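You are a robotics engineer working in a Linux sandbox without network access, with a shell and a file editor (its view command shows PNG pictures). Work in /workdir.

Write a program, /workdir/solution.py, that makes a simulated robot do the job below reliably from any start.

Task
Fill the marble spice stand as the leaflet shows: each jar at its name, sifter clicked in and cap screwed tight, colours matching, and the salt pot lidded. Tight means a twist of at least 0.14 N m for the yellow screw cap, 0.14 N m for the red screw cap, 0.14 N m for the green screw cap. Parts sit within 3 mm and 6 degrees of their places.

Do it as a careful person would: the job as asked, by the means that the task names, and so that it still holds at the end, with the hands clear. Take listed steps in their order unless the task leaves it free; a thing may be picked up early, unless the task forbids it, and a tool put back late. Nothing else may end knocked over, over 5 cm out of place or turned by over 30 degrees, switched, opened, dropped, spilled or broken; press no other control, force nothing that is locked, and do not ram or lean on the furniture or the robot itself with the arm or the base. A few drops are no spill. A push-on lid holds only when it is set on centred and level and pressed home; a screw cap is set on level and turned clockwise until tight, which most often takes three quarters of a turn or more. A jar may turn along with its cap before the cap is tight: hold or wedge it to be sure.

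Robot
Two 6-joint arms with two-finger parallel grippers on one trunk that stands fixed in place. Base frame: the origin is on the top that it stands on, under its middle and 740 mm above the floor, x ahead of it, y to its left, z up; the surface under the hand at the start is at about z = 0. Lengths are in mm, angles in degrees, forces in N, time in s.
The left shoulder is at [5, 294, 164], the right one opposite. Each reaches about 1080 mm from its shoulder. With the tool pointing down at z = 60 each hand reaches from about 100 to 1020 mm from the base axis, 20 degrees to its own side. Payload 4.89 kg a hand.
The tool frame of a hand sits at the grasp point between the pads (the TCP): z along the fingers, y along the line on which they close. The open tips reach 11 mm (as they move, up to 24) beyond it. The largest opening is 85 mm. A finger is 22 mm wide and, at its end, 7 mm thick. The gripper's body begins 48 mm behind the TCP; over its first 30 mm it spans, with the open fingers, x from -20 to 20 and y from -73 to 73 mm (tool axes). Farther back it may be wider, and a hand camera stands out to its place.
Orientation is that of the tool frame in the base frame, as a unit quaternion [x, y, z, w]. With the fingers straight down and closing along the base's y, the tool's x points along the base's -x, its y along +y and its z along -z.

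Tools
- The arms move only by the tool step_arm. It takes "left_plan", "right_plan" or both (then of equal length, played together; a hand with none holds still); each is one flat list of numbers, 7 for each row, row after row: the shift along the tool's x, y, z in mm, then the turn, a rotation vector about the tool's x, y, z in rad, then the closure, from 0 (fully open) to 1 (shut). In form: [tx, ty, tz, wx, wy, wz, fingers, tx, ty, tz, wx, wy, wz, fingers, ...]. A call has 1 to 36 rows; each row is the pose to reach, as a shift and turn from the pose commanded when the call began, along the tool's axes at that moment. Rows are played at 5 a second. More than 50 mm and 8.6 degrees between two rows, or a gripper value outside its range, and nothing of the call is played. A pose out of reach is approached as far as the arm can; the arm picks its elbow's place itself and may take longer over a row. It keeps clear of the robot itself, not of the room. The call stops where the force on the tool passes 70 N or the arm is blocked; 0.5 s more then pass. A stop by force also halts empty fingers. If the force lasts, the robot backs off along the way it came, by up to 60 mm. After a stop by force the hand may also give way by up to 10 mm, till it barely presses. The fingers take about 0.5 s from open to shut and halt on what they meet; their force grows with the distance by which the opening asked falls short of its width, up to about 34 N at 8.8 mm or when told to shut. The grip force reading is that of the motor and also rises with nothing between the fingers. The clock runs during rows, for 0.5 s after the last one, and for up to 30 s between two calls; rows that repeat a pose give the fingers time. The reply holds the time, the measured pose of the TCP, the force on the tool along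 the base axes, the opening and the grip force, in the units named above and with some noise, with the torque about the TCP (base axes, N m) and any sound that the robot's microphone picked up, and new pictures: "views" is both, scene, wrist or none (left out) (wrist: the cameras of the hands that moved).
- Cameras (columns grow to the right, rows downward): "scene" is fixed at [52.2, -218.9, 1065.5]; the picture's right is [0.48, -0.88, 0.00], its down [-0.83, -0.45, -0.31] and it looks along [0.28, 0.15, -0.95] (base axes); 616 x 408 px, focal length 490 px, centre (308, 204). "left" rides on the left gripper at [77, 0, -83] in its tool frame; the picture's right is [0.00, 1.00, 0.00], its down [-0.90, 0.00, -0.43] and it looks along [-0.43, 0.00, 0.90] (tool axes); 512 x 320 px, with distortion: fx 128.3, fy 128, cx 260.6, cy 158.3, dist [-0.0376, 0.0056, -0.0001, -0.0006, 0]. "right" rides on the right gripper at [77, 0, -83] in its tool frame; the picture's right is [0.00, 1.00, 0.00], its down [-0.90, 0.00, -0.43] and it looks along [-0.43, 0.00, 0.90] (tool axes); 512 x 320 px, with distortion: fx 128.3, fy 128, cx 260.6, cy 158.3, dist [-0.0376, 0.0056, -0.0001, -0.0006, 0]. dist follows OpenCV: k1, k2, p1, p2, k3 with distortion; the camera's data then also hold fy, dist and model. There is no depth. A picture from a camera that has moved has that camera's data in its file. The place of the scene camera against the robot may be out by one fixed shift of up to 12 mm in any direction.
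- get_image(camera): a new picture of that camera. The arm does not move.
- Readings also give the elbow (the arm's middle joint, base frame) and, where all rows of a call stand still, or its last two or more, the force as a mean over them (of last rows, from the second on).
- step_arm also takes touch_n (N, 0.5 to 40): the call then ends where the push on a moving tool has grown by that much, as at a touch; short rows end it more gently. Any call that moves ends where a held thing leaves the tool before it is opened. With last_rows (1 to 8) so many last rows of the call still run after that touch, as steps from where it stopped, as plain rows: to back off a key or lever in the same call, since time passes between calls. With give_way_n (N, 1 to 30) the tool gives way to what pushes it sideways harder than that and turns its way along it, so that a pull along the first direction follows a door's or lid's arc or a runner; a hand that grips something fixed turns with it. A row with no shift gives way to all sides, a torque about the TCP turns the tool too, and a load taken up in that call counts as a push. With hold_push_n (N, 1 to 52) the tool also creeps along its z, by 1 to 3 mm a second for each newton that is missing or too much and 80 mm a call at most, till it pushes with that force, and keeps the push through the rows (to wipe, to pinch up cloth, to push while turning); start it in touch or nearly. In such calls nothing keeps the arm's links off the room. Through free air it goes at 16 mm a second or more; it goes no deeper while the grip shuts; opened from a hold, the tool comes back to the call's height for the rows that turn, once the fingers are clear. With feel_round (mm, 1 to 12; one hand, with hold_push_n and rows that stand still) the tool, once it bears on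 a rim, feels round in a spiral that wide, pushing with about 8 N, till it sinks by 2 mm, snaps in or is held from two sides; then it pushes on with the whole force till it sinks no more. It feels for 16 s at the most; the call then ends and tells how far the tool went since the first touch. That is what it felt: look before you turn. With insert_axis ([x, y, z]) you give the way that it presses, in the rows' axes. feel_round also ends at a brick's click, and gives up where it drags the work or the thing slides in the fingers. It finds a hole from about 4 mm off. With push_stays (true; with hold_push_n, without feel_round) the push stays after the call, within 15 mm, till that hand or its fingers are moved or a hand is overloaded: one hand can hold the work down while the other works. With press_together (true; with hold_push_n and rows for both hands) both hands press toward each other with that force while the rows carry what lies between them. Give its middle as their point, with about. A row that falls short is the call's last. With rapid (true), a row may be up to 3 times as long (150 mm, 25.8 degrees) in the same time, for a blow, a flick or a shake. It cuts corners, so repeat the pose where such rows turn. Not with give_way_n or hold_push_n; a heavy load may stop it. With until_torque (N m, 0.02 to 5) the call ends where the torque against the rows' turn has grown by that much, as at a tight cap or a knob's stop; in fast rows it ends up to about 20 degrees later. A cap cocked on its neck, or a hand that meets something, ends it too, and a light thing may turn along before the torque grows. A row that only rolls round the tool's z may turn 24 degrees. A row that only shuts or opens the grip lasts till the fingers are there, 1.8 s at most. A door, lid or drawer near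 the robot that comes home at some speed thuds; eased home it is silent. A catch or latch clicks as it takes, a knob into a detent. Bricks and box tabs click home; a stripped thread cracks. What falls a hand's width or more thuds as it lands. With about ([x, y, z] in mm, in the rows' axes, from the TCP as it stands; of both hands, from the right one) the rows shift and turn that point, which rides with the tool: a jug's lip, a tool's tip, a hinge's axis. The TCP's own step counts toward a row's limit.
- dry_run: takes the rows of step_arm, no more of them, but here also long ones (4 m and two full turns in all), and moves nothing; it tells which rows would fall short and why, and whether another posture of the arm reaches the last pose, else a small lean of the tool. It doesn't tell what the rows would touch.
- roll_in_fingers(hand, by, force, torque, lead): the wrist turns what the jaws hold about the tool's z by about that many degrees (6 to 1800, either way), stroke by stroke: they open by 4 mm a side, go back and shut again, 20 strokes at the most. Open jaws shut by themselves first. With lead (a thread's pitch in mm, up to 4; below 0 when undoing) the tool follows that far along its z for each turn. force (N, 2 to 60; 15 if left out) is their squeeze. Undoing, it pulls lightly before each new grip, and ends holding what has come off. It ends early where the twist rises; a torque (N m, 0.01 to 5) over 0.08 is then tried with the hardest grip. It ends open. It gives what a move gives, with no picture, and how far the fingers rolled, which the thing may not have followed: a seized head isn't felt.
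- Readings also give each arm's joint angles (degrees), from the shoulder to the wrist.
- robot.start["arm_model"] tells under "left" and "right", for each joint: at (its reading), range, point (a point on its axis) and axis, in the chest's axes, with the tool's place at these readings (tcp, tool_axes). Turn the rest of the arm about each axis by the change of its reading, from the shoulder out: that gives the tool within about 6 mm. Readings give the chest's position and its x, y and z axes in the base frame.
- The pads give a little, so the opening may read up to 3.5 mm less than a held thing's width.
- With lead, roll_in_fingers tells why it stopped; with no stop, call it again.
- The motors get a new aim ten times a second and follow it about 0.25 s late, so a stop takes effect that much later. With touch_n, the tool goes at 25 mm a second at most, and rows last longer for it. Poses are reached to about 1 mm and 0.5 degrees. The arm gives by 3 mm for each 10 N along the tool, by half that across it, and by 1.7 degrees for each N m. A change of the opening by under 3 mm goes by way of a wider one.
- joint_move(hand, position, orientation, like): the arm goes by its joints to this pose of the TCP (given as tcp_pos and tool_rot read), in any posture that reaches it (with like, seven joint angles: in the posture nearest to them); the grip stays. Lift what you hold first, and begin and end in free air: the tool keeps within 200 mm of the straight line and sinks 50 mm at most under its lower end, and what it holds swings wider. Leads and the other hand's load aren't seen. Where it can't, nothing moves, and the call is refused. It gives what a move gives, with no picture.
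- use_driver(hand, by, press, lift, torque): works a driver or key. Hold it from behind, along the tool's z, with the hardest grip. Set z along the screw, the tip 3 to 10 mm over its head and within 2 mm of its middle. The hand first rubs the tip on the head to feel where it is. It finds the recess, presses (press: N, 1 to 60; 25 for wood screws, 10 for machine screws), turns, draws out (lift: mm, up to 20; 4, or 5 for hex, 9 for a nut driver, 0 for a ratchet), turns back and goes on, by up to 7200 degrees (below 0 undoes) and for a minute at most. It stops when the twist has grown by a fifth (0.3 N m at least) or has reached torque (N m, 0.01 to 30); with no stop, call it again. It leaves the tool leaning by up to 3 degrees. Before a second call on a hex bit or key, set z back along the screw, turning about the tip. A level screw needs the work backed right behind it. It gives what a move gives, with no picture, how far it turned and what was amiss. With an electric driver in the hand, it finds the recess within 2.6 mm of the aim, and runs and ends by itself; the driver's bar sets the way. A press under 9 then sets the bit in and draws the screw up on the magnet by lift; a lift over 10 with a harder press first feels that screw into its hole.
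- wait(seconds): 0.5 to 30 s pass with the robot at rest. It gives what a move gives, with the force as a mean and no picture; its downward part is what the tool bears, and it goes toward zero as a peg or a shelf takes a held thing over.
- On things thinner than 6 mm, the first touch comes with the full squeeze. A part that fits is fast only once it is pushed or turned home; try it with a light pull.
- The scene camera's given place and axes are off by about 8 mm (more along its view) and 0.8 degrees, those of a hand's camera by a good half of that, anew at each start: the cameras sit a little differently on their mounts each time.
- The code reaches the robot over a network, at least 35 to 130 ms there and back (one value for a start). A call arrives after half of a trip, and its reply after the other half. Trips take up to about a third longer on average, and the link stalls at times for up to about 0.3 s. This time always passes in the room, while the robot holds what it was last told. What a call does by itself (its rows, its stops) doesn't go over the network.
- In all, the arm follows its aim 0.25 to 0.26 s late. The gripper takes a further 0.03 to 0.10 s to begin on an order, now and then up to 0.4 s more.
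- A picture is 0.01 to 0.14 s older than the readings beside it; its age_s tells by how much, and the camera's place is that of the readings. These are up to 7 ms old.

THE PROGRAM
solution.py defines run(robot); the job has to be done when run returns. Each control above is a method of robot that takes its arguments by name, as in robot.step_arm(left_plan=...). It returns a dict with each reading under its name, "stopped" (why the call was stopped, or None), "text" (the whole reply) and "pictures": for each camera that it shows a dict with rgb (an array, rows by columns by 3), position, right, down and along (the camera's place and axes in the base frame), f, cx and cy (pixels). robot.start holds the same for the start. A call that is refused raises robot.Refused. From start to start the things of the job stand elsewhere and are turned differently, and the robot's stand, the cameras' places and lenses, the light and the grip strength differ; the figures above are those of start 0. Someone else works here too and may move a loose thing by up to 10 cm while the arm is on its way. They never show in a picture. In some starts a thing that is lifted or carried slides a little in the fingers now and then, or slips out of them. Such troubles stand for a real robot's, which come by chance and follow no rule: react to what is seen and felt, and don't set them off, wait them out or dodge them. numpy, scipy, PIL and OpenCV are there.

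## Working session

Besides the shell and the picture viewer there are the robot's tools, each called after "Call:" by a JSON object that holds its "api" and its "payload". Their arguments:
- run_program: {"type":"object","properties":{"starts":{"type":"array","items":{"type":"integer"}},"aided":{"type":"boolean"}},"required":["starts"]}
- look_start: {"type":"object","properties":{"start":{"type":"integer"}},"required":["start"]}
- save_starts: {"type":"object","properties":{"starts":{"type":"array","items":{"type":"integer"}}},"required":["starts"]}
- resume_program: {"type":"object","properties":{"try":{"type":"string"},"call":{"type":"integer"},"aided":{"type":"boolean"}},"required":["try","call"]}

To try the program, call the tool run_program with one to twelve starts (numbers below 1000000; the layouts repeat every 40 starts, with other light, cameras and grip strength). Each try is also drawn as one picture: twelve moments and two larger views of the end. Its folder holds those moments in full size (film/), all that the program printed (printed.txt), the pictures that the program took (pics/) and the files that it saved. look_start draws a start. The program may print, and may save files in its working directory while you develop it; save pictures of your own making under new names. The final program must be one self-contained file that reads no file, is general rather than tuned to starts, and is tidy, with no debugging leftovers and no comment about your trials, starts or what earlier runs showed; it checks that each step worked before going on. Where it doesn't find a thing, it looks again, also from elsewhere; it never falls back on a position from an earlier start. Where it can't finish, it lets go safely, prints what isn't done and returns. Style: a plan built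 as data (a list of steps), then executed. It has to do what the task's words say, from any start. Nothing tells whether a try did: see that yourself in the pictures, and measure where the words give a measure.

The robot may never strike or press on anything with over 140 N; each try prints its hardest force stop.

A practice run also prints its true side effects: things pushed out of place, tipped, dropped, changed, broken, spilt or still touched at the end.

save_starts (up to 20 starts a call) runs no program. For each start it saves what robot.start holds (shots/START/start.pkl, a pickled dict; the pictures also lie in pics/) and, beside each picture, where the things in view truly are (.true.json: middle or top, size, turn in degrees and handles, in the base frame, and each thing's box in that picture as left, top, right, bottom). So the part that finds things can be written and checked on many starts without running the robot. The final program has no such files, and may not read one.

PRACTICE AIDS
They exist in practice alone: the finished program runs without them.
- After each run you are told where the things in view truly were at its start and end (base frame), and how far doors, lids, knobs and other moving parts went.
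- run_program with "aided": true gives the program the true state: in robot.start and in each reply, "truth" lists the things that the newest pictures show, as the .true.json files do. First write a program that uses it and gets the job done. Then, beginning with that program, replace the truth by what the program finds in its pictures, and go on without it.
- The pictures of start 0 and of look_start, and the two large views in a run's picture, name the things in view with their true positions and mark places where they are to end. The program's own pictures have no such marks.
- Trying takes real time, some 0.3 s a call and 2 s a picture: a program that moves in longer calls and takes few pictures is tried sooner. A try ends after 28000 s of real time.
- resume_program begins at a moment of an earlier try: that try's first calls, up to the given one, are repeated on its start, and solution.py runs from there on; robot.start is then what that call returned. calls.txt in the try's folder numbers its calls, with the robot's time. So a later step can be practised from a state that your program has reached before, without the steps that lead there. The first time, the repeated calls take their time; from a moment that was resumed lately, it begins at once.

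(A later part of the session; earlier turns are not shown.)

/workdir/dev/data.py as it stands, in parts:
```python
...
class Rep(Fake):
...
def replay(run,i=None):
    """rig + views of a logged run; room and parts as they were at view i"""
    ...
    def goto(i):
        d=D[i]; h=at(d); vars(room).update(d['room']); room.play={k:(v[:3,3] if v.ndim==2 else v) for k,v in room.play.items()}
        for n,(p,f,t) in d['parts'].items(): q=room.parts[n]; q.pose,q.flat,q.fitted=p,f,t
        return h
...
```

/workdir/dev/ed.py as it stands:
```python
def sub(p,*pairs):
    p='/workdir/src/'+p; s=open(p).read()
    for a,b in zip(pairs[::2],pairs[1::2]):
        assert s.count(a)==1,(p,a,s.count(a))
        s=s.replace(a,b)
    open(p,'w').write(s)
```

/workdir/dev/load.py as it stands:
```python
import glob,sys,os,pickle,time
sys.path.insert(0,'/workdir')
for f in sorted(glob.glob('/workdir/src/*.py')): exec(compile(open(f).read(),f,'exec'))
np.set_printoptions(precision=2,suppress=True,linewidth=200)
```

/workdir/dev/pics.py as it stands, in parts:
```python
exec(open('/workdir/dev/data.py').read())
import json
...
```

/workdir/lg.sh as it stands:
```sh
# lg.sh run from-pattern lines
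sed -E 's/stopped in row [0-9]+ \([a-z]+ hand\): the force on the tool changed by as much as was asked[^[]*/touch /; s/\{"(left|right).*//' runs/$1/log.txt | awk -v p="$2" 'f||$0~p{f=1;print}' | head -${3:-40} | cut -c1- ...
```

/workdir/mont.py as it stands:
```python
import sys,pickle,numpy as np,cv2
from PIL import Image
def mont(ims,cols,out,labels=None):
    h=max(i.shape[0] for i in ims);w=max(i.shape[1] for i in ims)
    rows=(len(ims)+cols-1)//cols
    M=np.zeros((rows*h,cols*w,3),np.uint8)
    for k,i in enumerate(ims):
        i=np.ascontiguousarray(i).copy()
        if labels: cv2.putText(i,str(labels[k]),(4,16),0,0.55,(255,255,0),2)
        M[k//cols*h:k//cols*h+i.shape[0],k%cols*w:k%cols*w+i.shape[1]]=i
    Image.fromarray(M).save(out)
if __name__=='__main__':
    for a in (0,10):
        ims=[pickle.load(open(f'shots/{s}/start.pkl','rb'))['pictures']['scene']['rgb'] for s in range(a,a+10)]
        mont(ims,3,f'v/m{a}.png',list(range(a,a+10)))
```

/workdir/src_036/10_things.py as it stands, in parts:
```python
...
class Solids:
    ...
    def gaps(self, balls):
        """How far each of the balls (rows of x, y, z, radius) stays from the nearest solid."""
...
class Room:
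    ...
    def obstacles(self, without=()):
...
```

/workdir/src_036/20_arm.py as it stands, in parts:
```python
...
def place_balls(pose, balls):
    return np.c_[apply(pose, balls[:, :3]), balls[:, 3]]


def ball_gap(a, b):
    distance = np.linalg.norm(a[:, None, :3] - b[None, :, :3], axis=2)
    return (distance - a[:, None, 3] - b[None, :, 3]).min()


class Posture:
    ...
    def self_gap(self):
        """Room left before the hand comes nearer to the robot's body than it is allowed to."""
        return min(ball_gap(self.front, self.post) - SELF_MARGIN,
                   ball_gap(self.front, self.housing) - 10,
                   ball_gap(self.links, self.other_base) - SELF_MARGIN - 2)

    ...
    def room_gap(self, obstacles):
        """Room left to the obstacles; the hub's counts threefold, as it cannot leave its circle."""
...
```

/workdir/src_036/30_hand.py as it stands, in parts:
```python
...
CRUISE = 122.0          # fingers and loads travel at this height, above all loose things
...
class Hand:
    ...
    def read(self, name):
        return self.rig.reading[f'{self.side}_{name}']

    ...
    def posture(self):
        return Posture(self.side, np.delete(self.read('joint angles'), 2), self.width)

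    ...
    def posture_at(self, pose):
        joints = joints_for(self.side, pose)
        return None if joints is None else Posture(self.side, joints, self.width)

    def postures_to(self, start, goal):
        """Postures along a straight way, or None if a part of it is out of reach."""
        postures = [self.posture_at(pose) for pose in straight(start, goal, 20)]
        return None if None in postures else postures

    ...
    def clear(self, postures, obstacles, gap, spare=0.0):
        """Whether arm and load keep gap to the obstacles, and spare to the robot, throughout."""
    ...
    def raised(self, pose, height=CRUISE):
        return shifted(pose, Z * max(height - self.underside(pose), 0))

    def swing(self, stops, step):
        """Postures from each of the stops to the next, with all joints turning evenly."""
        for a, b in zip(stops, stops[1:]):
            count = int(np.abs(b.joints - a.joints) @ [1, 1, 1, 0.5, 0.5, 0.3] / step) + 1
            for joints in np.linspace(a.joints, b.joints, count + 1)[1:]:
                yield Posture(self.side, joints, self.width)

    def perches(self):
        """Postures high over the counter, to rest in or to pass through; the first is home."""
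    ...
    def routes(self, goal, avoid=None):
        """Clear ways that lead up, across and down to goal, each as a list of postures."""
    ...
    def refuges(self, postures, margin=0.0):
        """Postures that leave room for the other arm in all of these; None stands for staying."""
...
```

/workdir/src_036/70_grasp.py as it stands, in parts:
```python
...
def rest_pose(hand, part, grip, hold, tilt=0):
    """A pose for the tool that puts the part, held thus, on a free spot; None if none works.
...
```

```bash
cd /workdir && sh lg.sh 037_start426 '=== salt pot lid' 90 230
```

```text
 845.2 #445 attempt =========== salt pot lid
 852.0 #451   inspect v110 True [ 525.8 -326.    14. ] flat True err [-0.2 -0.   0. ] tilt 0.0/0
 852.0 #451   take right grip 18 open 42 lean 0 tooltilt 0 yaw 11
 859.5 #455     track_part v111 salt pot lid agreed 0.96 moved [-0.8 -0.   0. ] err [-1.  -0.1  0. ] tilt 0.0/0
 865.9 #460   take v111 done w 17.6
 867.7 #462   check_hold v112 err [-0.5 -0.1 -4.8] tilt 0.1/0 gripz 46.3
 874.9 #465   track_stand v113 True stand err [-0.1 -0.9] 0.3
 874.9 #465   check_hold v113 err [-0.8 -1.6 -5.1] tilt 0.7/1 gripz 46.3
 874.9 #465   track_part v113 salt pot agreed 0.58 moved [0.5 0.7 0. ] err [ 0.8 -0.4 -0.5] tilt 0.0/0
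 885.0 #472   track_stand v114 True stand err [-0.4 -0.5] 0.4
 885.0 #472   check_hold v114 err [-0.8 -1.  -5.1] tilt 0.3/0 gripz 46.3
 885.0 #472   track_part v114 salt pot agreed 0.57 moved [0.5 0.1 0. ] err [ 1.1 -0.1 -0.5] tilt 0.0/0
 892.4 #476   > r touch_n=7 | touch [230.8 -49.6 102.4] F [0.1 1.  0.2] w 17.6 
 895.1 #479   track_stand v115 True stand err [ 0.1 -0.6] 0.4
 895.1 #479   check_hold v115 err [-0.2 -1.3 -5.5] tilt 0.1/0 gripz 46.3
 895.1 #479   track_part v115 salt pot agreed 0.64 moved [-0.   0.1  0. ] err [ 0.5 -0.1 -0.5] tilt 0.0/0
 902.6 #483   > r touch_n=7 | touch [232.  -49.6 102.2] F [ 0.6 -0.2 -0.3] w 17.6 
 904.0 #484   TROUBLE in set_on : the salt pot lid does not go onto its seat l [531.7 199.8 301.1] F [-1.5 -0.3  0. ] w 55.9 r [232.3 -50.7 168.8] F [-0.1 -0.3  0.2] w 17.6
 905.2 #485   set_down 
 905.2 #486     check_hold v116 err [-0.4 -1.5 -5.4] tilt 0.2/0 gripz 46.3
 916.8 #489     > r touch_n=3 | touch [ 501.4 -359.2   41.4] F [ 1.   0.3 -0.2] w 17.6 
 918.2 #490     release v116 [ 501.4 -359.2   41.4]
 924.2 #493 attempt =========== salt pot lid
 930.9 #499   inspect v119 True [ 502.8 -359.3   14. ] flat True err [-0.2 -0.3  0. ] tilt 0.0/0
 930.9 #499   take right grip 18 open 42 lean 0 tooltilt 0 yaw -60
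 941.3 #503     track_part v120 salt pot lid agreed 0.94 moved [-0.5  0.7  0. ] err [-0.7  0.4  0. ] tilt 0.0/0
 950.5 #511   take v120 done w 17.6
 952.4 #513   check_hold v121 err [-0.8  1.  -0.4] tilt 0.2/0 gripz 41.2
 957.0 #515   track_stand v122 True stand err [ 0.2 -0.5] 0.4
 957.0 #515   check_hold v122 err [ 0.1 -0.7 -0.3] tilt 0.5/1 gripz 41.2
 957.0 #515   track_part v122 salt pot agreed 0.63 moved [ 1.1 -0.2  0. ] err [ 0.8 -0.  -0.5] tilt 0.0/0
 965.2 #520   > r touch_n=7 | touch [232.5 -48.5 102.1] F [-0.4 -0.7 -0.4] w 17.6 
 966.6 #521   release v122 [232.4 -49.3 102.1]
 974.4 #526   > r touch_n=30 | touch [232.2 -48.2 112.8] F [1.4 0.2 3.1] w 0.1 
 975.6 #527   press v122 -0.26353203064330444
 976.9 #529   track_stand v123 True stand err [-0.1 -0.4] 0.3
 976.9 #529   track_part v123 salt pot lid agreed 0.94 moved [0.6 0.8 0. ] err [-0.6 -0.5 -0. ] tilt 0.0/0
 980.8 #530 END cpu 76 views 124
```

```bash
cd /workdir && grep -n "" runs/037_start424/log.txt | awk -F'[ :]' '$2>=410 && $2<=530' | cut -c1-220; cat runs/037_start424/printed.txt | head
```

```text
yellow sifter: the yellow sifter has left the fingers
yellow sifter: there is no clear way for the right hand
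there is no clear way for the right hand
there is no clear way for the right hand
The spice stand is filled.
```

```bash
cd /workdir && awk '$1>=395 && $1<=560' runs/037_start424/log.txt | cut -c1-220
```

```text
 400.5 #238   inspect v64 True [   7.7 -100.4    5. ] flat True err [-0.3 -0.4 -0. ] tilt 0.0/0
 400.5 #238   take right grip 36 open 60 lean 0 tooltilt 0 yaw 94
 408.5 #242     track_part v65 yellow sifter agreed 0.89 moved [-0.   0.1  0. ] err [-0.3 -0.3 -0. ] tilt 0.0/0
 413.5 #246   take v65 done w 35.8
 415.3 #247   > r  | None heard: thud [  6.3 -99.2 148.3] F [0.6 0.5 0.3] w 19.7 
 415.3 #247   TROUBLE in set_on : the yellow sifter has left the fingers l [530.9 200.6 599.7] F [-0.8  0.  -0.1] w 52.0 r [  6.3 -99.2 148.3] F [0.6 0.5 0.3] w 19.7
 423.8 #250 attempt =========== yellow sifter
 441.4 #256   inspect v68 False [ -25.6 -113.6    5. ] flat False err [-0.6  0.4  0. ] tilt 180.0/180
 462.9 #263   inspect v71 True [ -25.7 -113.6    5. ] flat False err [-0.7  0.4  0. ] tilt 180.0/180
 462.9 #263   take right grip 28 open 52 lean 130 tooltilt 50 yaw -165
 474.4 #267     track_part v72 yellow sifter agreed 0.84 moved [ 0.9 -0.3  0.4] err [0.2 0.2 0.4] tilt 180.0/180
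 482.4 #274   take v72 done w 28.1
 484.1 #275   set_down 
 484.1 #276     check_hold v73 err [-1.4 -0.6 -0.8] tilt 180.0/180 gripz -17.4
 484.1 #276     TROUBLE in set_down : there is no clear way for the right hand l [441.1 418.9 298.6] F [-0.1 -0.7 -0.4] w 52.0 r [ -57.1 -124.7  148.6] F [-0.2  0.4 -1.3] w 28.1
 486.9 #277   set_down 
 486.9 #278     check_hold v74 err [-0.4 -0.5 -0.6] tilt 179.9/180 gripz -17.4
 486.9 #278     TROUBLE in set_down : there is no clear way for the right hand l [441.1 418.9 298.6] F [ 0.   0.  -0.8] w 52.0 r [ -57.1 -123.7  149.8] F [-0.1 -0.4  0.7] w 28.1
 490.4 #279   set_down 
 490.4 #280     check_hold v75 err [-0.4 -0.4 -0.6] tilt 179.9/180 gripz -17.4
 490.4 #280     TROUBLE in set_down : there is no clear way for the right hand l [441.1 418.9 298.6] F [-0.5  0.4  0.4] w 52.0 r [ -57.1 -123.6  149.8] F [-0.6  0.3  0.2] w 28.1
 507.6 #283   > r touch_n=3 | touch [ -57.4 -123.7   27.3] F [0.1 0.  0.9] w 28.1 
 508.9 #284   release v75 [ -57.4 -123.7   27.3]
 510.7 #285 attempt =========== yellow sifter
 518.7 #289   inspect v77 True [ -44.6 -120.3    5. ] flat False err [ 0.4 -0.3  0. ] tilt 180.0/180
 518.7 #289   take right grip 28 open 52 lean 140 tooltilt 40 yaw 30
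 529.3 #293     track_part v78 yellow sifter agreed 0.91 moved [ 6.5  3.8 -2.8] err [ 6.9  3.5 -2.8] tilt 180.0/180
 539.3 #302   take v78 done w 28.0
 541.1 #303   set_down 
 541.1 #304     check_hold v79 err [ 0.9  0.2 -0.3] tilt 179.6/180 gripz -19.7
 558.6 #308     > r touch_n=3 | touch [260.3 213.4  26.1] F [ 0.5 -0.3  0.4] w 28.0 
 560.0 #309     release v79 [260.3 213.5  26.1]
```

```bash
cd /workdir && cat src/30_hand.py
```

```text
# ------------------------------------------------------------------------------ moving the hands

ROW_SHIFT, ROW_TURN, CALL_ROWS, CALL_TURN = 42.0, 7.5, 34, 160.0
CRUISE = 122.0          # fingers and loads travel at this height, above all loose things
TRAVEL_GAP = 12.0


def rows_needed(a, b, shift=ROW_SHIFT):
    step = difference(a, b)
    return max(np.linalg.norm(step[:3]) / shift, np.linalg.norm(step[3:]) / ROW_TURN)


def straight(a, b, shift=ROW_SHIFT):
    """Poses on the straight way from a to b, one for each row."""
    count, step = int(rows_needed(a, b, shift)) + 1, difference(a, b)
    return [a @ small_pose(step * i / count) for i in range(1, count + 1)]


def backed(pose, distance):
    return pose @ make_pose(-Z * distance)


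def thinned(poses):
    """Those poses after the first that are needed as rows."""
    kept = poses[:1]
    for pose, following in zip(poses[1:], poses[2:]):
        if rows_needed(kept[-1], following) > 1:
            kept.append(pose)
    return kept[1:] + poses[-1:]


class Rig:
    """The robot, its latest readings and the room as it knows it."""

    def __init__(self, robot):
        self.robot, self.reading = robot, dict(robot.start)
        self.room = Room()
        self.left, self.right = Hand(self, 'left'), Hand(self, 'right')
        self.left.other, self.right.other = self.right, self.left
        self.hands = [self.left, self.right]

    def call(self, control, **arguments):
        """Use one of the robot's controls and take in its readings."""
        try:
            reply = getattr(self.robot, control)(**arguments)
        except self.robot.Refused as refusal:
            raise Trouble(f'{control} was refused: {refusal}') from refusal
        self.reading.update(reply)
        for hand in self.hands:
            hand.width = min(hand.read('grip_width'), OPEN)
        return reply

    def last_sound(self):
        """The latest sound that was heard since this was last asked."""
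        return str(self.reading.pop('heard', ''))

    def go_home(self):
        """Take both hands home, each making way for the other where that is needed."""
        for hand in self.hands * 2:
            home = next(hand.perches()).tool
            if rows_needed(hand.pose, home) > 1:
                hand.reach(home)


class Hand:
    """One arm with its gripper and camera; load is the part held and hold its pose in the tool."""

    def __init__(self, rig, side):
        self.rig, self.room, self.side, self.other = rig, rig.room, side, None
        self.width = self.opening = OPEN
        self.load, self.hold, self.grip = None, None, None
        self.mount, self.counter_colours = np.zeros(6), []

    def read(self, name):
        return self.rig.reading[f'{self.side}_{name}']

    @property
    def pose(self):
        axes = Rotation.from_quat(self.read('tool_rot')).as_matrix()
        return make_pose(self.read('tcp_pos'), axes)

    @property
    def posture(self):
        return Posture(self.side, np.delete(self.read('joint angles'), 2), self.width)

    def bearing_of(self, point):
        return heading(point - SHOULDER * MIRROR[self.side])

    def distance_to(self, points):
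        return np.linalg.norm((points - SHOULDER * MIRROR[self.side])[..., :2], axis=-1)

    def supposing(self, width, load=None, hold=None):
        """A copy of the hand with another opening and load, to plan with."""
        hand = copy.copy(self)
        hand.width, hand.load, hand.hold = width, load, hold
        return hand

    def posture_at(self, pose):
        joints = joints_for(self.side, pose)
        return None if joints is None else Posture(self.side, joints, self.width)

    def postures_to(self, start, goal):
        """Postures along a straight way, or None if a part of it is out of reach."""
        postures = [self.posture_at(pose) for pose in straight(start, goal, 20)]
        return None if None in postures else postures

    def underside(self, pose):
        """Height of the lowest point of fingers and load with the tool at pose."""
        low = (place_balls(pose, finger_balls(self.width)) @ [0, 0, 1, -1]).min()
        return min(low, self.load.lowest(pose @ self.hold)) if self.load else low

    def clear(self, postures, obstacles, gap, spare=0.0):
        """Whether arm and load keep gap to the obstacles, and spare to the robot, throughout."""
        for posture in postures:
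            if posture is None or posture.self_gap() < spare or posture.room_gap(obstacles) < gap:
                return False
            if self.load:
                balls = place_balls(posture.tool @ self.hold, self.load.balls())
                if min(obstacles.gaps(balls).min(), ball_gap(balls, posture.post)) < gap:
                    return False
        return True

    def can_pass(self, poses, obstacles, gap=2.0):
        """Whether the straight ways from each of the poses to the next are clear."""
        ways = (self.postures_to(a, b) for a, b in zip(poses, poses[1:]))
        return (self.clear([self.posture_at(poses[-1]), self.posture_at(poses[0])], obstacles, gap)
                and all(way and self.clear(way, obstacles, gap) for way in ways))

    def raised(self, pose, height=CRUISE):
        return shifted(pose, Z * max(height - self.underside(pose), 0))

    def swing(self, stops, step):
        """Postures from each of the stops to the next, with all joints turning evenly."""
        for a, b in zip(stops, stops[1:]):
            count = int(np.abs(b.joints - a.joints) @ [1, 1, 1, 0.5, 0.5, 0.3] / step) + 1
            for joints in np.linspace(a.joints, b.joints, count + 1)[1:]:
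                yield Posture(self.side, joints, self.width)

    def perches(self):
        """Postures high over the counter, to rest in or to pass through; the first is home."""
        mirror = MIRROR[self.side]
        for height, radius, bearing in itertools.product(
                (300, 440, 600), (380, 520), (0, 25, -25, 50, -50, 75, -75, 100, -100)):
            place = (SHOULDER * [1, 1, 0] + radius * turn(Z, bearing) @ X + height * Z) * mirror
            posture = self.posture_at(make_pose(place, pointing_down(bearing * mirror[1])))
            if posture and abs(place[1]) < 780:
                yield posture

    def routes(self, goal, avoid=None):
        """Clear ways that lead up, across and down to goal, each as a list of postures."""
        obstacles, here = self.room.obstacles([self.load]), self.posture
        nearest = min(here.gap_to(avoid) - 1, 0) if avoid else None

        def free(postures, gap, spare):
            return postures is not None and all(
                self.clear([p], obstacles, gap, spare) and not (avoid and p.gap_to(avoid) < nearest)
                for p in postures)

        if not self.clear([self.posture_at(goal)], obstacles, 2):
            return
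        legs = []
        for height in (CRUISE, 180, 280):
            top = self.raised(goal, height)
            up = self.postures_to(self.pose, self.raised(self.pose, height))
            down, over = self.postures_to(top, goal), self.posture_at(top)
            if over and free(down, 2, 0):
                legs.append(([here] + (up if free(up, -2, -3) else []), [over] + down))
        for perch, (up, down) in itertools.product([None, *self.perches()], legs):
            stops = [up[-1], perch, down[0]] if perch else [up[-1], down[0]]
            gap = min(TRAVEL_GAP, *(p.room_gap(obstacles) - 2 for p in (up[-1], down[0])))
            spare = min(TRAVEL_GAP, *(p.self_gap() - 1 for p in (up[-1], down[0])))
            if all(free(self.swing(stops, step), gap, spare) for step in (20, 3)):
                yield [*up, *self.swing(stops, 1.5), *down[1:]]

    def refuges(self, postures, margin=0.0):
        """Postures that leave room for the other arm in all of these; None stands for staying."""
        def gap(mine):
            return min(p.gap_to(mine) for p in postures)

        here, obstacles = self.posture, self.room.obstacles([self.load])
        if gap(here) > margin:
            return [None]
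        gaps = {perch: gap(perch) for perch in self.perches() if self.clear([perch], obstacles, 12)}
        return sorted((perch for perch in gaps if gaps[perch] > margin), key=lambda perch:
                      np.abs(perch.joints - here.joints)[:3].sum() - 4 * min(gaps[perch], 80))

    def has_room(self, poses):
        """Whether the other arm could keep well away from this one at all of these poses."""
        return bool(self.other.refuges([self.posture_at(pose) for pose in poses], 15))

    def follow(self, way):
        self.play(thinned([posture.tool for posture in way]))

    def retire(self, perch):
        """Go to the perch if that can be done with the other arm where it is."""
        way = next(self.routes(perch.tool, self.other.posture), None)
        if way:
            self.follow(way)
        return way is not None

    def give_way(self, postures):
        """Leave room for the other arm in all of these postures; tells whether that worked."""
        return any(perch is None or self.retire(perch) for perch in self.refuges(postures)[:6])

    def claim(self, poses):
        """Have the other arm leave room for this one at all of these poses."""
        postures = [posture for posture in map(self.posture_at, poses) if posture]
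        if postures and not self.other.give_way(postures):
            raise Trouble(f'the {self.other.side} arm cannot get out of the way')

    def play(self, poses, **options):
        """Run the tool through poses.  Gives the last reply; only a touch may end it early."""
        while True:
            here = self.pose
            rows = [difference(here, pose) for pose in poses[:CALL_ROWS]]
            rows = list(itertools.takewhile(lambda r: np.linalg.norm(r[3:]) < CALL_TURN, rows))
            plan = [float(number) for row in rows + rows[-1:]
                    for number in (*row[:3], *np.radians(row[3:]), 1 - self.opening / OPEN)]
            reply = self.rig.call('step_arm', **{f'{self.side}_plan': plan}, **options)
            if self.load and self.width < self.grip.width - 6:
                part, self.load = self.load, None
                part.pose, part.flat = self.room.landing(part, self.pose @ self.hold), False
                raise Trouble(f'the {part.name} has left the fingers')
            if options and (reply['stopped'] or len(rows) == len(poses)):
                return reply
            if reply['stopped'] or rows_needed(self.pose, poses[len(rows) - 1]) > 0.4:
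                raise Trouble(f'the {self.side} arm was held up: {reply["stopped"]}')
            poses = poses[len(rows):]
            if not poses:
                return reply

    def reach(self, goal, onward=()):
        """Go to goal if there is a clear way, with room made for the poses that follow it."""
        ahead = [posture for posture in map(self.posture_at, onward) if posture]
        for way in itertools.islice(self.routes(goal), 5):
            if self.other.give_way(way[::-3] + ahead):
                self.follow(way)
                return True
        return False

    def travel(self, goal, onward=()):
        """Go to goal, by way of both arms' homes if they block each other."""
        if not self.reach(goal, onward):
            self.rig.go_home()
            if not self.reach(goal, onward):
                raise Trouble(f'there is no clear way for the {self.side} hand')

    def slide(self, goal, shift=ROW_SHIFT, **options):
        """Go straight to goal."""
        self.claim(straight(self.pose, goal, 20))
        return self.play(straight(self.pose, goal, shift), **options)

    def settle(self, goal):
        """Go straight to goal and correct what is left of the way."""
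        for _ in range(4):
            self.slide(goal)
            step = difference(self.pose, goal)
            if np.linalg.norm(step[:2]) < 0.7 and np.linalg.norm(step[3:]) < 0.5:
                return

    def feel(self, goal, force=5.0, shift=ROW_SHIFT):
        """Go slowly toward goal; tells whether something was touched on the way."""
        return bool(self.slide(goal, shift, touch_n=force)['stopped'])

    def lower(self, goal):
        if self.feel(goal):
            raise Trouble(f'the {self.side} hand has touched something on its way down')

    def withdraw(self, back=0.0):
        """Go back along the fingers and then up to cruising height."""
        poses = [self.pose, backed(self.pose, back)]
        poses.append(self.raised(poses[-1]))
        poses = straight(*poses[:2], 15) + straight(*poses[1:])
        self.claim(poses)
        self.play(poses)

    def set_fingers(self, opening):
        self.opening = float(np.clip(opening, 0, OPEN))
        self.play([self.pose] * 2)
```

```bash
cd /workdir && cat src/70_grasp.py
```

```text
# --------------------------------------------------------------------- picking up and setting down

# A grasp is a hand, a grip, the opening to come with, the tool's pose and the part's pose in it.
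Grasp = namedtuple('Grasp', 'hand grip opening pose hold')

OWN_GROUND = 265.0      # this near to its base an arm is in the way of the other one
EASY_REACH = 760.0
NEAREST_TIPS = {64: 82.0, 58: 89.0, 50: 96.0}   # how near to a base the tips get at each lean
LEANS = [0] + [side * lean for lean in (15, 30, 40, 50, 60, 70) for side in (1, -1)]
CROSSWISE = [side * lean for lean in (75, 90, 105, 120, 135) for side in (1, -1)]
FROM_BELOW = [side * lean for lean in (130, 140) for side in (1, -1)]


def holding(grip, lean):
    """The pose in the tool of a part gripped with the fingers leaning so far from its axis.

    In a shallow grip, leaning fingers bear near their lower corner.  None if too little bears.
    """
    angle, aside = np.radians(abs(lean)), grip.aside * np.sign(lean)
    drop = grip.depth + 2.6 - (11 - abs(aside)) * np.sin(angle)
    depth = min(grip.depth, drop / max(abs(np.cos(angle)), 0.01))
    axes = pointing_down(0, lean)
    place = Z * grip.height - axes @ (aside, 0, tip_reach(grip.width) - depth)
    return inverse(make_pose(place, axes)) if depth > 1.8 else None


def holdings(part, grips, leans):
    """Each grip, lean and hold in which the pads bear on the grip and nothing else touches."""
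    for grip, lean in itertools.product(grips, leans):
        hold = holding(grip, lean)
        if hold is not None:
            body = Solids(part.solids(hold))
            if (body.gaps(finger_balls(grip.width)).min() > -1
                    and body.gaps(knuckle_balls(grip.width)).min() > 2):
                yield grip, lean, hold


def standoff(part, hold):
    """How far the fingers must go back to be well clear of a part held thus."""
    return tip_reach(0) - apply(hold, part.corners())[:, 2].min() + 12


def spun(pose, yaw):
    return pose @ make_pose(axes=turn(Z, yaw))


def yaw_of(pose):
    return heading(np.cross(pose[:3, 1], Z))


def awkwardness(hand, pose, obstacles):
    """A cost for bending the wrist and for coming near to things; infinite if out of reach."""
    posture = hand.posture_at(pose)
    if not hand.clear([posture], obstacles, 2):
        return np.inf
    yaw = wrapped(yaw_of(pose) - hand.bearing_of(pose[:3, 3]))
    return (abs(yaw) / 90 + ((180 - tilt_of(pose)) / 45) ** 2
            + max(16 - posture.room_gap(obstacles), 0) / 5 + max(12 - posture.self_gap(), 0) / 5)


def above_ground(room, pose, narrow, wide):
    """Whether the corners of the finger tips stay off counter and boards between two openings."""
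    corners = apply(pose, [(x, side * (width / 2 + out), tip_reach(width))
                           for width in np.linspace(narrow, wide, 4)
                           for x in (-11, 11) for side in (-1, 1) for out in (0, 7.5)])
    return np.all(corners[:, 2] > room.ground(corners, 3) + 0.8)


def way_in(hand, pose, back):
    return [hand.raised(backed(pose, back)), backed(pose, back), pose]


def grasps(hands, part, grips, leans):
    """The possible grasps with these hands, grips and leans, the best first.

    A part that is seen to lie flat on the counter overrules a board supposed to be under it.
    """
    room, options = hands[0].room, []
    obstacles = room.obstacles([part, *room.under(part)])
    sunk = Z * part.flat * max(room.ground(part.middle[None])[0] - part.pose[2, 3], 0)
    for (rank, hand), (grip, lean, hold), slack in itertools.product(
            enumerate(hands), holdings(part, grips, leans), (24, 12)):
        opening = grip.width + slack
        for yaw in range(0, 360, grip.step):
            pose = spun(part.pose, yaw) @ inverse(hold)
            if (abs(pose[2, 1]) < 0.4
                    and above_ground(room, shifted(pose, sunk), grip.width, opening)):
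                repeats = sum(np.exp(-rows_needed(pose, old) / 4) for old in part.tried)
                cost = (awkwardness(hand.supposing(opening), pose, obstacles) + 2 * rank
                        + 2 * grips.index(grip) + (lean / 45) ** 2 + 6 * abs(pose[2, 1])
                        + (24 - slack) / 6 + 3 * repeats)
                options += [(cost, Grasp(hand, grip, opening, pose, hold))] * int(cost < np.inf)
    for _, grasp in sorted(options, key=lambda option: option[0]):
        hand = grasp.hand.supposing(grasp.opening)
        laden = hand.supposing(grasp.grip.width, part, grasp.hold)
        way = way_in(hand, grasp.pose, standoff(part, grasp.hold))
        if (hand.can_pass(way, obstacles) and hand.has_room(way)
                and laden.can_pass([way[1], laden.raised(way[1])], obstacles, -2)):
            yield grasp


def seat_pose(hand, part, grip, hold):
    """The best pose for the tool to bring the part, held thus, to its seat; None if none works."""
    room = hand.room
    obstacles = room.obstacles([part, *room.stack(part)])
    laden, bare = hand.supposing(grip.width, part, hold), hand.supposing(grip.width + 12)
    poses = [spun(room.seat(part), yaw) @ inverse(hold) for yaw in range(0, 360, grip.step)]
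    costs = np.array([awkwardness(bare, pose, obstacles) for pose in poses])
    if part.kind is CAP:
        costs = np.max([np.roll(costs, steps) for steps in range(-6, 7)], axis=0) + costs / 10
    for cost, pose in sorted(zip(costs, poses), key=lambda option: option[0]):
        if cost < np.inf and bare.can_pass([laden.raised(pose), pose], obstacles):
            return pose
    return None


def free_spots(hand, part):
    """Level places with room around them and in easy reach, the nearest to the part first."""
    room = hand.room
    points = grid(range(220, 541, 20), range(-480, 481, 20), 0).reshape(-1, 3)
    points[:, 2] = room.ground(points)
    gaps = room.obstacles([part]).gaps(np.c_[points + 12 * Z, np.zeros(len(points))])
    distances = np.linalg.norm((points - part.middle)[:, :2], axis=1)
    own, other = hand.distance_to(points), hand.other.distance_to(points)
    handy = (np.minimum(own, other) > OWN_GROUND + 10) & (own < EASY_REACH)
    off_edges = np.abs(room.beside_boards(points) - 6) > 40
    good = (gaps > 55) & off_edges & handy & (distances > 40)
    chosen = []
    for point in points[good][np.argsort((distances - 4 * np.minimum(gaps, 100))[good])]:
        if all(np.linalg.norm(point - other) > 50 for other in chosen):
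            chosen.append(point)
    return chosen[:12]


def rest_pose(hand, part, grip, hold, tilt=0):
    """A pose for the tool that puts the part, held thus, on a free spot; None if none works.

    With a tilt of 90 the part is laid down, so that it is easy to raise from there.
    """
    room = hand.room
    obstacles, back = room.obstacles([part]), standoff(part, hold)
    laden, bare = hand.supposing(grip.width, part, hold), hand.supposing(grip.width + 16)
    for spot in free_spots(hand, part):
        options = []
        for yaw, spin in itertools.product(range(0, 360, 30), (0, 180) if tilt else [0]):
            axes = turn(Z, yaw) @ turn(Y, tilt) @ turn(Z, spin)
            rest = make_pose(spot - axes[:, 2] * part.height / 2, axes)
            rest = shifted(rest, Z * (spot[2] - part.lowest(rest)))
            cost = awkwardness(bare, rest @ inverse(hold), obstacles)
            if tilt:
                raising = spun(rest, spin) @ inverse(holding(grip, 45))
                cost += min(awkwardness(h.supposing(grip.width + 24), raising, obstacles)
                            for h in hand.rig.hands)
            options.append((cost, rest @ inverse(hold)))
        for cost, pose in sorted(options, key=lambda option: option[0]):
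            way = way_in(bare, pose, back)
            if (cost < np.inf and above_ground(room, pose, grip.width, bare.width)
                    and bare.can_pass(way, obstacles, 6) and bare.has_room(way)
                    and laden.can_pass([laden.raised(pose), pose], obstacles, 6)):
                return pose
    return None


def take(part, grasp):
    """Close the fingers on the part, checking on the way that it is still there."""
    hand, room, back = grasp.hand, grasp.hand.room, standoff(part, grasp.hold)
    part.tried.append(grasp.pose)
    hand.set_fingers(grasp.opening)
    top, before, pose = way_in(hand, grasp.pose, back)
    hand.travel(top, [before, pose])
    hand.lower(before)
    expected = grasp.pose @ grasp.hold
    view = View(hand)
    seen, agreed = track_part(view, room, part, expected)
    aside = np.cross((seen - expected)[:3, 3], unit(part.middle - view.eye))
    if agreed < 0.4 or np.linalg.norm(aside) > 4.5:
        raise Trouble(f'the {part.name} is not where it was')
    part.pose = seen if part.flat else expected
    pose = part.pose @ inverse(grasp.hold)
    hand.settle(backed(pose, back))
    hand.lower(pose)
    hand.settle(pose)
    hand.set_fingers(0)
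    if abs(hand.width - grasp.grip.width) > 3:
        raise Trouble(f'the fingers have not closed on the {part.name} as they should')
    hand.load, hand.grip, hand.hold = part, grasp.grip, inverse(hand.pose) @ part.pose
    hand.hold[1, 3] -= apply(hand.hold, Z * grasp.grip.height)[1]


def check_hold(hand, view):
    """Follow the load if it has slid down in the fingers."""
    part, grip, view = hand.load, hand.grip, view.of_load()
    down = unit(-view.tool[2, :3] * [1, 0, 1])
    holds = np.array([shifted(hand.hold, down * slide)
                      for slide in np.arange(part.height - grip.height + grip.depth)])
    alike = likeness([view], part_sketch(part), view.tool @ holds)
    if alike.max() > alike[0] + 0.2:
        agreed = [agreement([view], partial(part_edges, part), pose) for pose in view.tool @ holds]
        hand.hold = holds[np.argmax(alike + agreed)]


def release(hand, slack=12):
    hand.load.pose, hand.load = hand.pose @ hand.hold, None
    hand.set_fingers(hand.grip.width + slack)


def set_down_here(hand):
    """Lower the load till it rests on something, and let go of it."""
    back = standoff(hand.load, hand.hold)
    hand.feel(shifted(hand.pose, Z * (-10 - hand.underside(hand.pose))), 3, shift=2)
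    release(hand, 16)
    hand.withdraw(back)


def set_down(hand):
    """Put the load on a free, level spot, upright if it can be done, and let go of it."""
    part = hand.load
    check_hold(hand, View(hand))
    poses = (rest_pose(hand, part, hand.grip, hand.hold, tilt) for tilt in (0, 90))
    pose = next((pose for pose in poses if pose is not None), None)
    if pose is None:
        raise Trouble(f'there is no place to set the {part.name} down')
    hand.travel(hand.raised(pose), way_in(hand, pose, standoff(part, hand.hold)))
    if hand.feel(shifted(pose, Z * 14)):
        spot = apply(pose @ hand.hold, Z * part.height / 2) * [1, 1, 0]
        hand.room.touched.append(rod(spot, spot + Z * 30, 30))
        raise Trouble('something stands on the spot that seemed free')
    set_down_here(hand)


def handlings(part):
    """Grips, leans and destination for each way to handle the part, the most direct first."""
    main = part.kind.grips[:1]
    if part.flat:
        yield main, [0], seat_pose
    if tilt_of(part.pose) < 45:
        yield part.kind.grips, LEANS, rest_pose
    elif tilt_of(part.pose) > 150 and part.kind.name in UPSIDE_DOWN_GRIPS:
        yield [UPSIDE_DOWN_GRIPS[part.kind.name]], FROM_BELOW, partial(rest_pose, tilt=90)
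    else:
        yield main, LEANS, rest_pose
        yield part.kind.grips, CROSSWISE, partial(rest_pose, tilt=90)


def choose_grasp(rig, part):
    """A grasp, or None, and whether it serves for the seat.

    A hand keeps away from the other one's base if it can.
    """
    both = hands_by_nearness(rig, part.middle)
    for hands in [both] if both[0].distance_to(part.middle) > OWN_GROUND else [both[:1], both[1:]]:
        for grips, leans, destination in handlings(part):
            useless = set()
            for grasp in grasps(hands, part, grips, leans):
                key = grasp.hand, grasp.hold.tobytes()
                if key not in useless:
                    if destination(grasp.hand, part, grasp.grip, grasp.hold) is not None:
                        return grasp, destination is seat_pose
                    useless.add(key)
    return None, False


def draw_out(rig, part):
    """Pinch a part that is too near to an arm's base, and draw it outward.

    The robot lets its fingers come that near only if they stay just above the counter.
    """
    hand = hands_by_nearness(rig, part.middle)[0]
    obstacles, ahead = rig.room.obstacles([part]), hand.bearing_of(part.middle)
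    for lean, yaw in itertools.product(NEAREST_TIPS, sorted(range(-50, 51, 10), key=abs)):
        axes, outward = pointing_down(ahead + yaw, -lean), turn(Z, ahead + yaw) @ X
        short = max(NEAREST_TIPS[lean] - hand.distance_to(part.middle), -4)
        width = np.ptp(apply(part.pose, part.corners()) @ axes[:, 1])
        bare = hand.supposing(min(width + 12, OPEN))
        tip = part.middle * [1, 1, 0] + short * outward + 1.2 * Z
        pose = make_pose(tip - axes @ (-11, 0, tip_reach(min(width, OPEN))), axes)
        entry, drawn = shifted(pose, 36 * outward), shifted(part.pose, 36 * outward)
        way = way_in(bare, entry, 8)
        if (width < OPEN - 6 and bare.can_pass(way, obstacles, -4)
                and above_ground(rig.room, entry, width, bare.width)
                and obstacles.gaps(place_balls(drawn, part.balls())).min() > 4
                and hand.reach(way[0], [*way, pose])):
            hand.set_fingers(bare.width)
            hand.lower(way[1])
            hand.settle(entry)
            hand.feel(pose, shift=4)
            hand.set_fingers(0)
            hand.slide(entry, 4)
            hand.set_fingers(bare.width)
            hand.withdraw(8)
            part.pose = drawn
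            return
    raise Trouble(f'the {part.name} is out of reach')
```

```bash
cd /workdir && cat dev/data.py && cat src/20_arm.py
```

```text
import os
exec(open('/workdir/dev/load.py').read()); exec(open('/workdir/dev/fake.py').read())
from mont import mont
RUNS={int(f.split('start')[1].split('/')[0]):f for f in sorted(glob.glob('/workdir/runs/01[13]_*/data.pkl'))}
class Rep(Fake):
    def get_image(s,camera): return {'pictures':{camera:s.pic}}
def load(s,f=None):
    D=pickle.load(open(f or RUNS[s],'rb')); r=Rep({**D[0]['reading'],'pictures':{d['side']:d['pic'] for d in D}}); rig=Rig(r); V=[]
    for d in D:
        rig.reading.update(d['reading']); r.pic=d['pic']; h=getattr(rig,d['side']); h.load,h.hold=(rig.room.parts[d['load']],d['hold']) if d.get('load') else (None,None); v=View(h); v.d=d; v.tag=d['tag']; v.truth=d['truth']; V.append(v)
    return rig,V
def tr(v,name): return v.truth.get(NAMES.get(name,name))
def crop(v,p,r=40,z=3,draw=None):
    u=v.pixels(np.array(p,float)); M=np.array([[z,0,z*(r-u[0])],[0,z,z*(r-u[1])]])
    im=cv2.warpAffine(np.clip(v.rgb,0,255).astype(np.uint8),M,(int(2*r*z),int(2*r*z)),flags=cv2.INTER_CUBIC)
    for pts,c in draw or []:
        for q in pts: cv2.circle(im,tuple(int(x*8) for x in M@[*q,1]),8,c,-1,shift=3)
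    return im
def loadc(s):
    rig,V=load(s); M=pickle.load(open('/workdir/dev/mounts.pkl','rb'))
    for h in rig.hands: h.mount[:]=M[s,h.side]
    return rig,V
def samp(v,P):
    m=v.pixels(P).astype(np.float32); return cv2.remap(v.rgb,m,None,cv2.INTER_CUBIC)
def tpose(v,n):
    r=Room(); room_from_truth(r,v.truth); return r.parts[n].pose
def setup(s):
    rig,V=loadc(s); W=[v for v in V if v.tag=='survey']; room=rig.room; T=V[-1].truth
    room_from_truth(room,T); room.left_wall=search_wall(W,1,range(540,900,5),range(150,550,20))
    room.boards={side:make_pose((*T[n]['centre'][:2],0),turn(Z,T[n]['yaw']+90)) for side,n in (('left','beige jar board'),('right','grey cap board'))}
    return rig,V,W
def replay(run,i=None):
    """rig + views of a logged run; room and parts as they were at view i"""
    D=pickle.load(open(f'/workdir/runs/{run}/data.pkl','rb'))
    for d in D: d['pic']['rgb']=cv2.imdecode(d['pic']['rgb'],1)
    if os.environ.get('FX'):
        for d in D: im=d['pic']['rgb'].astype(np.float32); d['pic']['rgb']=np.clip(eval(os.environ['FX']),0,255).astype(np.uint8)
    r=Rep({**D[0]['reading'],'pictures':{d['side']:d['pic'] for d in D}}); rig=Rig(r); V=[]; room=rig.room
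    def at(d):
        rig.reading.update(d['reading']); r.st.update(d['reading']); r.pic=d['pic']; h=getattr(rig,d['side'])
        for g in rig.hands: g.width=g.opening=min(g.read('grip_width'),85); g.load=None
        h.load,h.hold=(room.parts[d['load']],d['hold']) if d.get('load') else (None,None); h.grip=d["grip"] and (Grip(*d["grip"]) if len(d["grip"])==5 else Grip(*d["grip"][:3],4*(d["grip"][2]<10),d["grip"][3])); return h
    for d in D:
        h=at(d); v=View(h); v.d=d; v.tag=d['tag']; v.truth=d['truth']; V.append(v)
    for h in rig.hands: h.mount[:]=[d['mount'] for d in D if d['side']==h.side][-1]
    def goto(i):
        d=D[i]; h=at(d); vars(room).update(d['room']); room.play={k:(v[:3,3] if v.ndim==2 else v) for k,v in room.play.items()}
        for n,(p,f,t) in d['parts'].items(): q=room.parts[n]; q.pose,q.flat,q.fitted=p,f,t
        return h
    rig.goto=goto
    if i is not None: goto(i)
    return rig,V
def show(v,p,pose,r=28,z=5,shape=None,ob=None):
    shape=shape or partial(part_edges,p); e=shape(apply(inverse(pose),v.eye)); P=apply(pose,e.points); P=P[v.sees(P,ob)]
    s=sight(v,shape,pose,2.5,ob); d=[(v.pixels(P),(255,0,255))] if len(P) else []
    if s: d.append((s.pixels,(0,255,255)))
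    return crop(v,apply(pose,Z*(p.height/2 if p else 40)),r=r,z=z,draw=d)
# -------------------------------------------------------------------------------- the arm model

MIRROR = {'left': np.array([1.0, -1.0, 1.0]), 'right': np.ones(3)}
SHOULDER = np.array([60.0, -420.0, 164.0])
UPPER_ARM, FOREARM, WRIST_OFFSET, WRIST_LINK, TOOL_LENGTH = 425.0, 392.0, 134.0, 100.0, 242.0
JOINT_LOW = np.array([-166, -92, 8, -60, 20, -168])
JOINT_HIGH = np.array([166, 108, 162.5, 265, 160, 168])
OPEN = 85.0
BASES = {side: np.array([(*(SHOULDER * mirror)[:2], z, 65 if z < 60 else 51)
                         for z in (0, 24, 48, 78, 108, 138, 168, 198)])
         for side, mirror in MIRROR.items()}
# The robot keeps these balls, which stand for the open hand, a margin away from its own body.
GUARDED = np.array([(x, side * y, 10.6, 0) for x in (-11, 11) for y in (42.5, 49.5)
                    for side in (1, -1)]
                   + [(0, 57, -47, 21), (0, -57, -47, 21), (0, 0, -95, 47), (0, 0, -135, 42),
                      (82, 0, -105, 18)])
SELF_MARGIN, ARM_MARGIN = 40.0, 42.0


def joints_for(side, pose):
    """Joint angles that put the tool at pose with the elbow up, or None if there are none."""
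    mirror = MIRROR[side]
    x, z = pose[:3, 0] * mirror, pose[:3, 2] * mirror
    wrist = pose[:3, 3] * mirror - TOOL_LENGTH * z - SHOULDER
    radius = np.hypot(wrist[0], wrist[1])
    if radius <= WRIST_OFFSET:
        return None
    pan = np.arctan2(wrist[1], wrist[0]) - np.arcsin(WRIST_OFFSET / radius)
    ahead, aside = np.array([[np.cos(pan), np.sin(pan), 0], [-np.sin(pan), np.cos(pan), 0]])
    link = unit(np.cross(z, aside))
    end = wrist - WRIST_LINK * link
    out, up = end @ ahead, end[2]
    cosine = (out ** 2 + up ** 2 - UPPER_ARM ** 2 - FOREARM ** 2) / (2 * UPPER_ARM * FOREARM)
    if abs(cosine) > 1:
        return None
    elbow = np.arccos(cosine)
    lift = np.arctan2(out, up) - np.arctan2(FOREARM * np.sin(elbow), UPPER_ARM + FOREARM * cosine)
    joints = np.degrees([pan, lift, elbow, lift + elbow + np.arctan2(link[2], link @ ahead),
                         np.arccos(z @ aside), np.arctan2(np.cross(x, link) @ z, -link @ x)])
    return joints if np.all((joints > JOINT_LOW) & (joints < JOINT_HIGH)) else None


def tip_reach(width):
    """How far the finger tips reach beyond the tool's centre at this opening."""
    return 57.15 * np.sqrt(1 - (width / 114.3 - 0.1) ** 2) - 32.8


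def finger_balls(width):
    tip = tip_reach(width)
    return np.array([(x, side * (width / 2 + radius), tip - back, radius)
                     for side in (1, -1) for x in (-7.5, 0, 7.5)
                     for back, radius in ((3.5, 3.5), (12, 4), (22, 5), (33, 6))])


def knuckle_balls(width):
    """The inner links, which come nearer together than the fingers do."""
    return np.array([(x, side * (width / 2 + out), tip_reach(width) - back, 6)
                     for side in (1, -1) for x in (-14, 0, 14) for back, out in ((58, 6), (70, 2))])


def palm_balls(width):
    balls = [(0, 0, -68, 20), (0, 0, -100, 44), (0, 0, -135, 42), (-42, 0, -105, 15),
             (58, 0, -108, 10), (82, 0, -96, 20)]
    for side in (1, -1):
        balls += [(0, side * (width / 2 + 13), tip_reach(width) - 48, 14),
                  (0, side * 24, -68, 20), (0, side * (45 + width / 10), -60, 20)]
    return np.array(balls, float)


def place_balls(pose, balls):
    return np.c_[apply(pose, balls[:, :3]), balls[:, 3]]


def ball_gap(a, b):
    distance = np.linalg.norm(a[:, None, :3] - b[None, :, :3], axis=2)
    return (distance - a[:, None, 3] - b[None, :, 3]).min()


class Posture:
    """An arm at given joint angles, as balls in the base frame."""

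    def __init__(self, side, joints, width):
        pan, lift, elbow, bend, swing, roll = np.radians(joints)
        self.joints, mirror = joints, MIRROR[side]
        self.other_base = BASES[side] * [1, -1, 1, 1]
        ahead, aside = np.array([[np.cos(pan), np.sin(pan), 0], [-np.sin(pan), np.cos(pan), 0]])
        knee = SHOULDER + UPPER_ARM * (np.sin(lift) * ahead + np.cos(lift) * Z)
        end = knee + FOREARM * (np.sin(lift + elbow) * ahead + np.cos(lift + elbow) * Z)
        link = np.cos(bend - lift - elbow) * ahead + np.sin(bend - lift - elbow) * Z
        wrist = end + WRIST_LINK * link + WRIST_OFFSET * aside
        z = np.cos(swing) * aside + np.sin(swing) * np.cross(aside, link)
        x = -np.cos(roll) * link + np.sin(roll) * np.cross(link, z)

        def chain(a, b, radius, count):
            share = np.linspace(0, 1, count)[:, None]
            return np.c_[(a + share * (b - a)) * mirror, np.full(count, radius)]

        self.tool = make_pose((wrist + TOOL_LENGTH * z) * mirror,
                              np.c_[x * mirror, np.cross(z * mirror, x * mirror), z * mirror])
        self.upper_arm = chain(SHOULDER + 138 * aside, knee + 138 * aside, 52, 18)
        self.post = np.vstack([BASES[side], self.upper_arm])
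        self.hub = chain(SHOULDER + 138 * aside, knee + 138 * aside, 83, 1)
        self.hull = np.vstack([chain(SHOULDER + 138 * aside, knee + 138 * aside, 75, 8)[1:],
                               chain(knee + 7 * aside, end + 7 * aside, 60, 9)])
        self.housing = chain(SHOULDER + 60 * aside, SHOULDER + 150 * aside, 60, 4)
        self.forearm = np.vstack([chain(knee + 27 * aside, knee + 147 * aside, 56, 4),
                                  chain(knee + 7 * aside, end + 7 * aside, 39, 12)])
        self.wrist = np.vstack([chain(end - 13 * aside, end + 127 * aside, 40, 5),
                                chain(wrist - 110 * link, wrist + 10 * link, 40, 5),
                                chain(wrist - 20 * z, wrist + 70 * z, 40, 4)])
        self.palm = place_balls(self.tool, palm_balls(width))
        self.fingers = place_balls(self.tool, finger_balls(width))
        self.front = np.vstack([self.wrist, place_balls(self.tool, GUARDED)])
        self.links = np.vstack([self.upper_arm, self.housing, self.forearm, self.front])

    def self_gap(self):
        """Room left before the hand comes nearer to the robot's body than it is allowed to."""
        return min(ball_gap(self.front, self.post) - SELF_MARGIN,
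                   ball_gap(self.front, self.housing) - 10,
                   ball_gap(self.links, self.other_base) - SELF_MARGIN - 2)

    def gap_to(self, other):
        return ball_gap(self.links, other.links) - ARM_MARGIN

    def room_gap(self, obstacles):
        """Room left to the obstacles; the hub's counts threefold, as it cannot leave its circle."""
        arm = np.vstack([self.hull, self.forearm, self.wrist, self.palm])
        return min(obstacles.gaps(arm).min() - 8, obstacles.gaps(self.fingers).min(),
                   3 * obstacles.gaps(self.hub).min(),
                   (arm[:, 2] - arm[:, 3]).min() - BOARD_TOP - 6)
```

```bash
cd /workdir && cat > /tmp/a.py <<'E'
exec(open('/workdir/dev/data.py').read())
rig,V=replay('037_start424'); hand=rig.goto(73); part=hand.load; room=rig.room
print(hand.pose.round(2), hand.posture.joints.round(0), hand.other.posture.joints.round(0))
poses=[rest_pose(hand,part,hand.grip,hand.hold,t) for t in (0,90)]
pose=[p for p in poses if p is not None][0]; print([p is None for p in poses], pose.round(2))
goal=hand.raised(pose); ob=room.obstacles([part]); here=hand.posture
print('goal joints',hand.posture_at(goal).joints.round(0))
print('here gaps',here.self_gap(),here.room_gap(ob))
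balls=place_balls(here.tool@hand.hold,part.balls()); print(ob.gaps(balls).min(),ball_gap(balls,here.post))
R=list(itertools.islice(hand.routes(goal),8)); print(len(R))
for w in R:
    ref=hand.other.refuges(w[::-3]); print(len(w),len(ref))
E
cd dev && python3 /tmp/a.py
```

```text
[[   0.62    0.25    0.74  -57.1 ]
 [   0.16   -0.97    0.2  -124.7 ]
 [   0.77   -0.     -0.64  148.6 ]
 [   0.      0.      0.      1.  ]] [120.  -4. 135. 113. 138. -67.] [-20. -19. 112.  94.  90. -20.]
[True, False] [[ -0.77   0.     0.64 217.6 ]
 [  0.01   1.     0.   199.97]
 [ -0.64   0.01  -0.77  30.08]
 [  0.     0.     0.     1.  ]]
goal joints [ 77.  26.  99. 136. 129.  74.]
here gaps 137.3749018770643 70.27234109282821
65.2997743518621 242.14401799551626
0
```

```bash
cd /workdir && cat >> /tmp/a.py <<'E'
print('goal clear',hand.clear([hand.posture_at(goal)],ob,2), hand.posture_at(goal).self_gap(), hand.posture_at(goal).room_gap(ob))
for height in (CRUISE,180,280):
    top=hand.raised(goal,height); up=hand.postures_to(hand.pose,hand.raised(hand.pose,height)); down,over=hand.postures_to(top,goal),hand.posture_at(top)
    print(height, up is None, down is None, over is None)
    if over is None: continue
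    for p in hand.swing([up[-1],over],20):
        balls=place_balls(p.tool@hand.hold,part.balls())
        print('   ',p.tool[:3,3].round(),round(p.self_gap()),round(p.room_gap(ob)),round(ob.gaps(balls).min()),round(ball_gap(balls,p.post)))
E
cd dev && python3 /tmp/a.py
```

```text
[[   0.62    0.25    0.74  -57.1 ]
 [   0.16   -0.97    0.2  -124.7 ]
 [   0.77   -0.     -0.64  148.6 ]
 [   0.      0.      0.      1.  ]] [120.  -4. 135. 113. 138. -67.] [-20. -19. 112.  94.  90. -20.]
[True, False] [[ -0.77   0.     0.64 217.6 ]
 [  0.01   1.     0.   199.97]
 [ -0.64   0.01  -0.77  30.08]
 [  0.     0.     0.     1.  ]]
goal joints [ 77.  26.  99. 136. 129.  74.]
here gaps 137.3749018770643 70.27234109282821
65.2997743518621 242.14401799551626
0
goal clear True 93.31914775495272 66.52172891966998
122.0 False False False
    [-50. -84. 153.] 156 29 41 283
    [-38. -43. 156.] 172 -15 0 323
    [-19.  -1. 158.] 188 -29 -16 363
    [  5.  39. 159.] 201 -31 23 402
    [ 36.  78. 159.] 214 -39 56 439
    [ 73. 114. 159.] 173 -56 87 475
    [116. 147. 157.] 117 -31 81 508
    [164. 176. 155.] 86 17 94 535
    [218. 200. 152.] 93 67 118 549
180 False False False
    [-50. -85. 212.] 178 17 42 288
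    [-38. -44. 216.] 192 -29 -1 329
    [-19.  -3. 218.] 204 -42 -13 368
    [  6.  38. 219.] 215 -40 34 407
    [ 37.  77. 220.] 225 -36 86 444
    [ 74. 113. 219.] 175 -63 123 480
    [116. 147. 217.] 120 -22 119 513
    [164. 176. 214.] 90 28 126 530
    [218. 200. 210.] 99 78 143 546
280 False False False
    [-50. -85. 312.] 216 3 43 298
    [-37. -45. 316.] 225 -30 9 337
    [-19.  -4. 319.] 233 -57 11 377
    [  6.  36. 320.] 239 -43 54 416
    [ 37.  75. 321.] 244 -53 105 453
    [ 74. 112. 320.] 197 -39 158 489
    [116. 146. 318.] 153 0 203 510
    [164. 175. 314.] 130 50 207 524
    [218. 200. 310.] 141 100 215 537
```

```bash
cd /workdir && python3 - <<'E'
exec(open('dev/ed.py').read())
sub('30_hand.py','''    def perches(self):''','''    def perches(self, radii=(380, 520)):''',
'''                (300, 440, 600), (380, 520), (0, 25''','''                (300, 440, 600), radii, (0, 25''',
'''        for perch, (up, down) in itertools.product([None, *self.perches()], legs):
''','''        perches = [None, *self.perches(), *self.perches([280])]
        for perch, (up, down) in itertools.product(perches, legs):
''')
E
cat > /tmp/a.py <<'E'
exec(open('/workdir/dev/data.py').read())
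import time
rig,V=replay('037_start424'); hand=rig.goto(73); part=hand.load; room=rig.room
poses=[rest_pose(hand,part,hand.grip,hand.hold,t) for t in (0,90)]
pose=[p for p in poses if p is not None][0]
goal=hand.raised(pose); ob=room.obstacles([part]); here=hand.posture
t=time.time()
R=list(itertools.islice(hand.routes(goal),8)); print(len(R),time.time()-t)
for w in R:
    ref=hand.other.refuges(w[::-3]); print(len(w),len(ref), min(p.self_gap() for p in w), min(p.room_gap(ob) for p in w))
print([ (p.joints.round(), round(p.self_gap())) for p in hand.perches([280])][:3])
E
cd dev && python3 /tmp/a.py
```

```text
8 1.959014892578125
293 1 93.31914775495272 12.228700846552755
260 1 93.31914775495272 18.730357060294466
232 2 93.31914775495287 16.38231748935219
227 0 93.31914775495272 29.576324645666162
208 2 93.31914775495272 28.001751600927875
198 2 93.31914775495287 37.56470413332124
193 0 93.31914775495272 42.626024997503336
228 0 93.31914775495272 18.98801065796559
[(array([-29., -35., 121.,  86.,  90., -29.]), 157), (array([ -4., -35., 121.,  86.,  90., -29.]), 157), (array([-54., -35., 121.,  86.,  90., -29.]), 157)]
```

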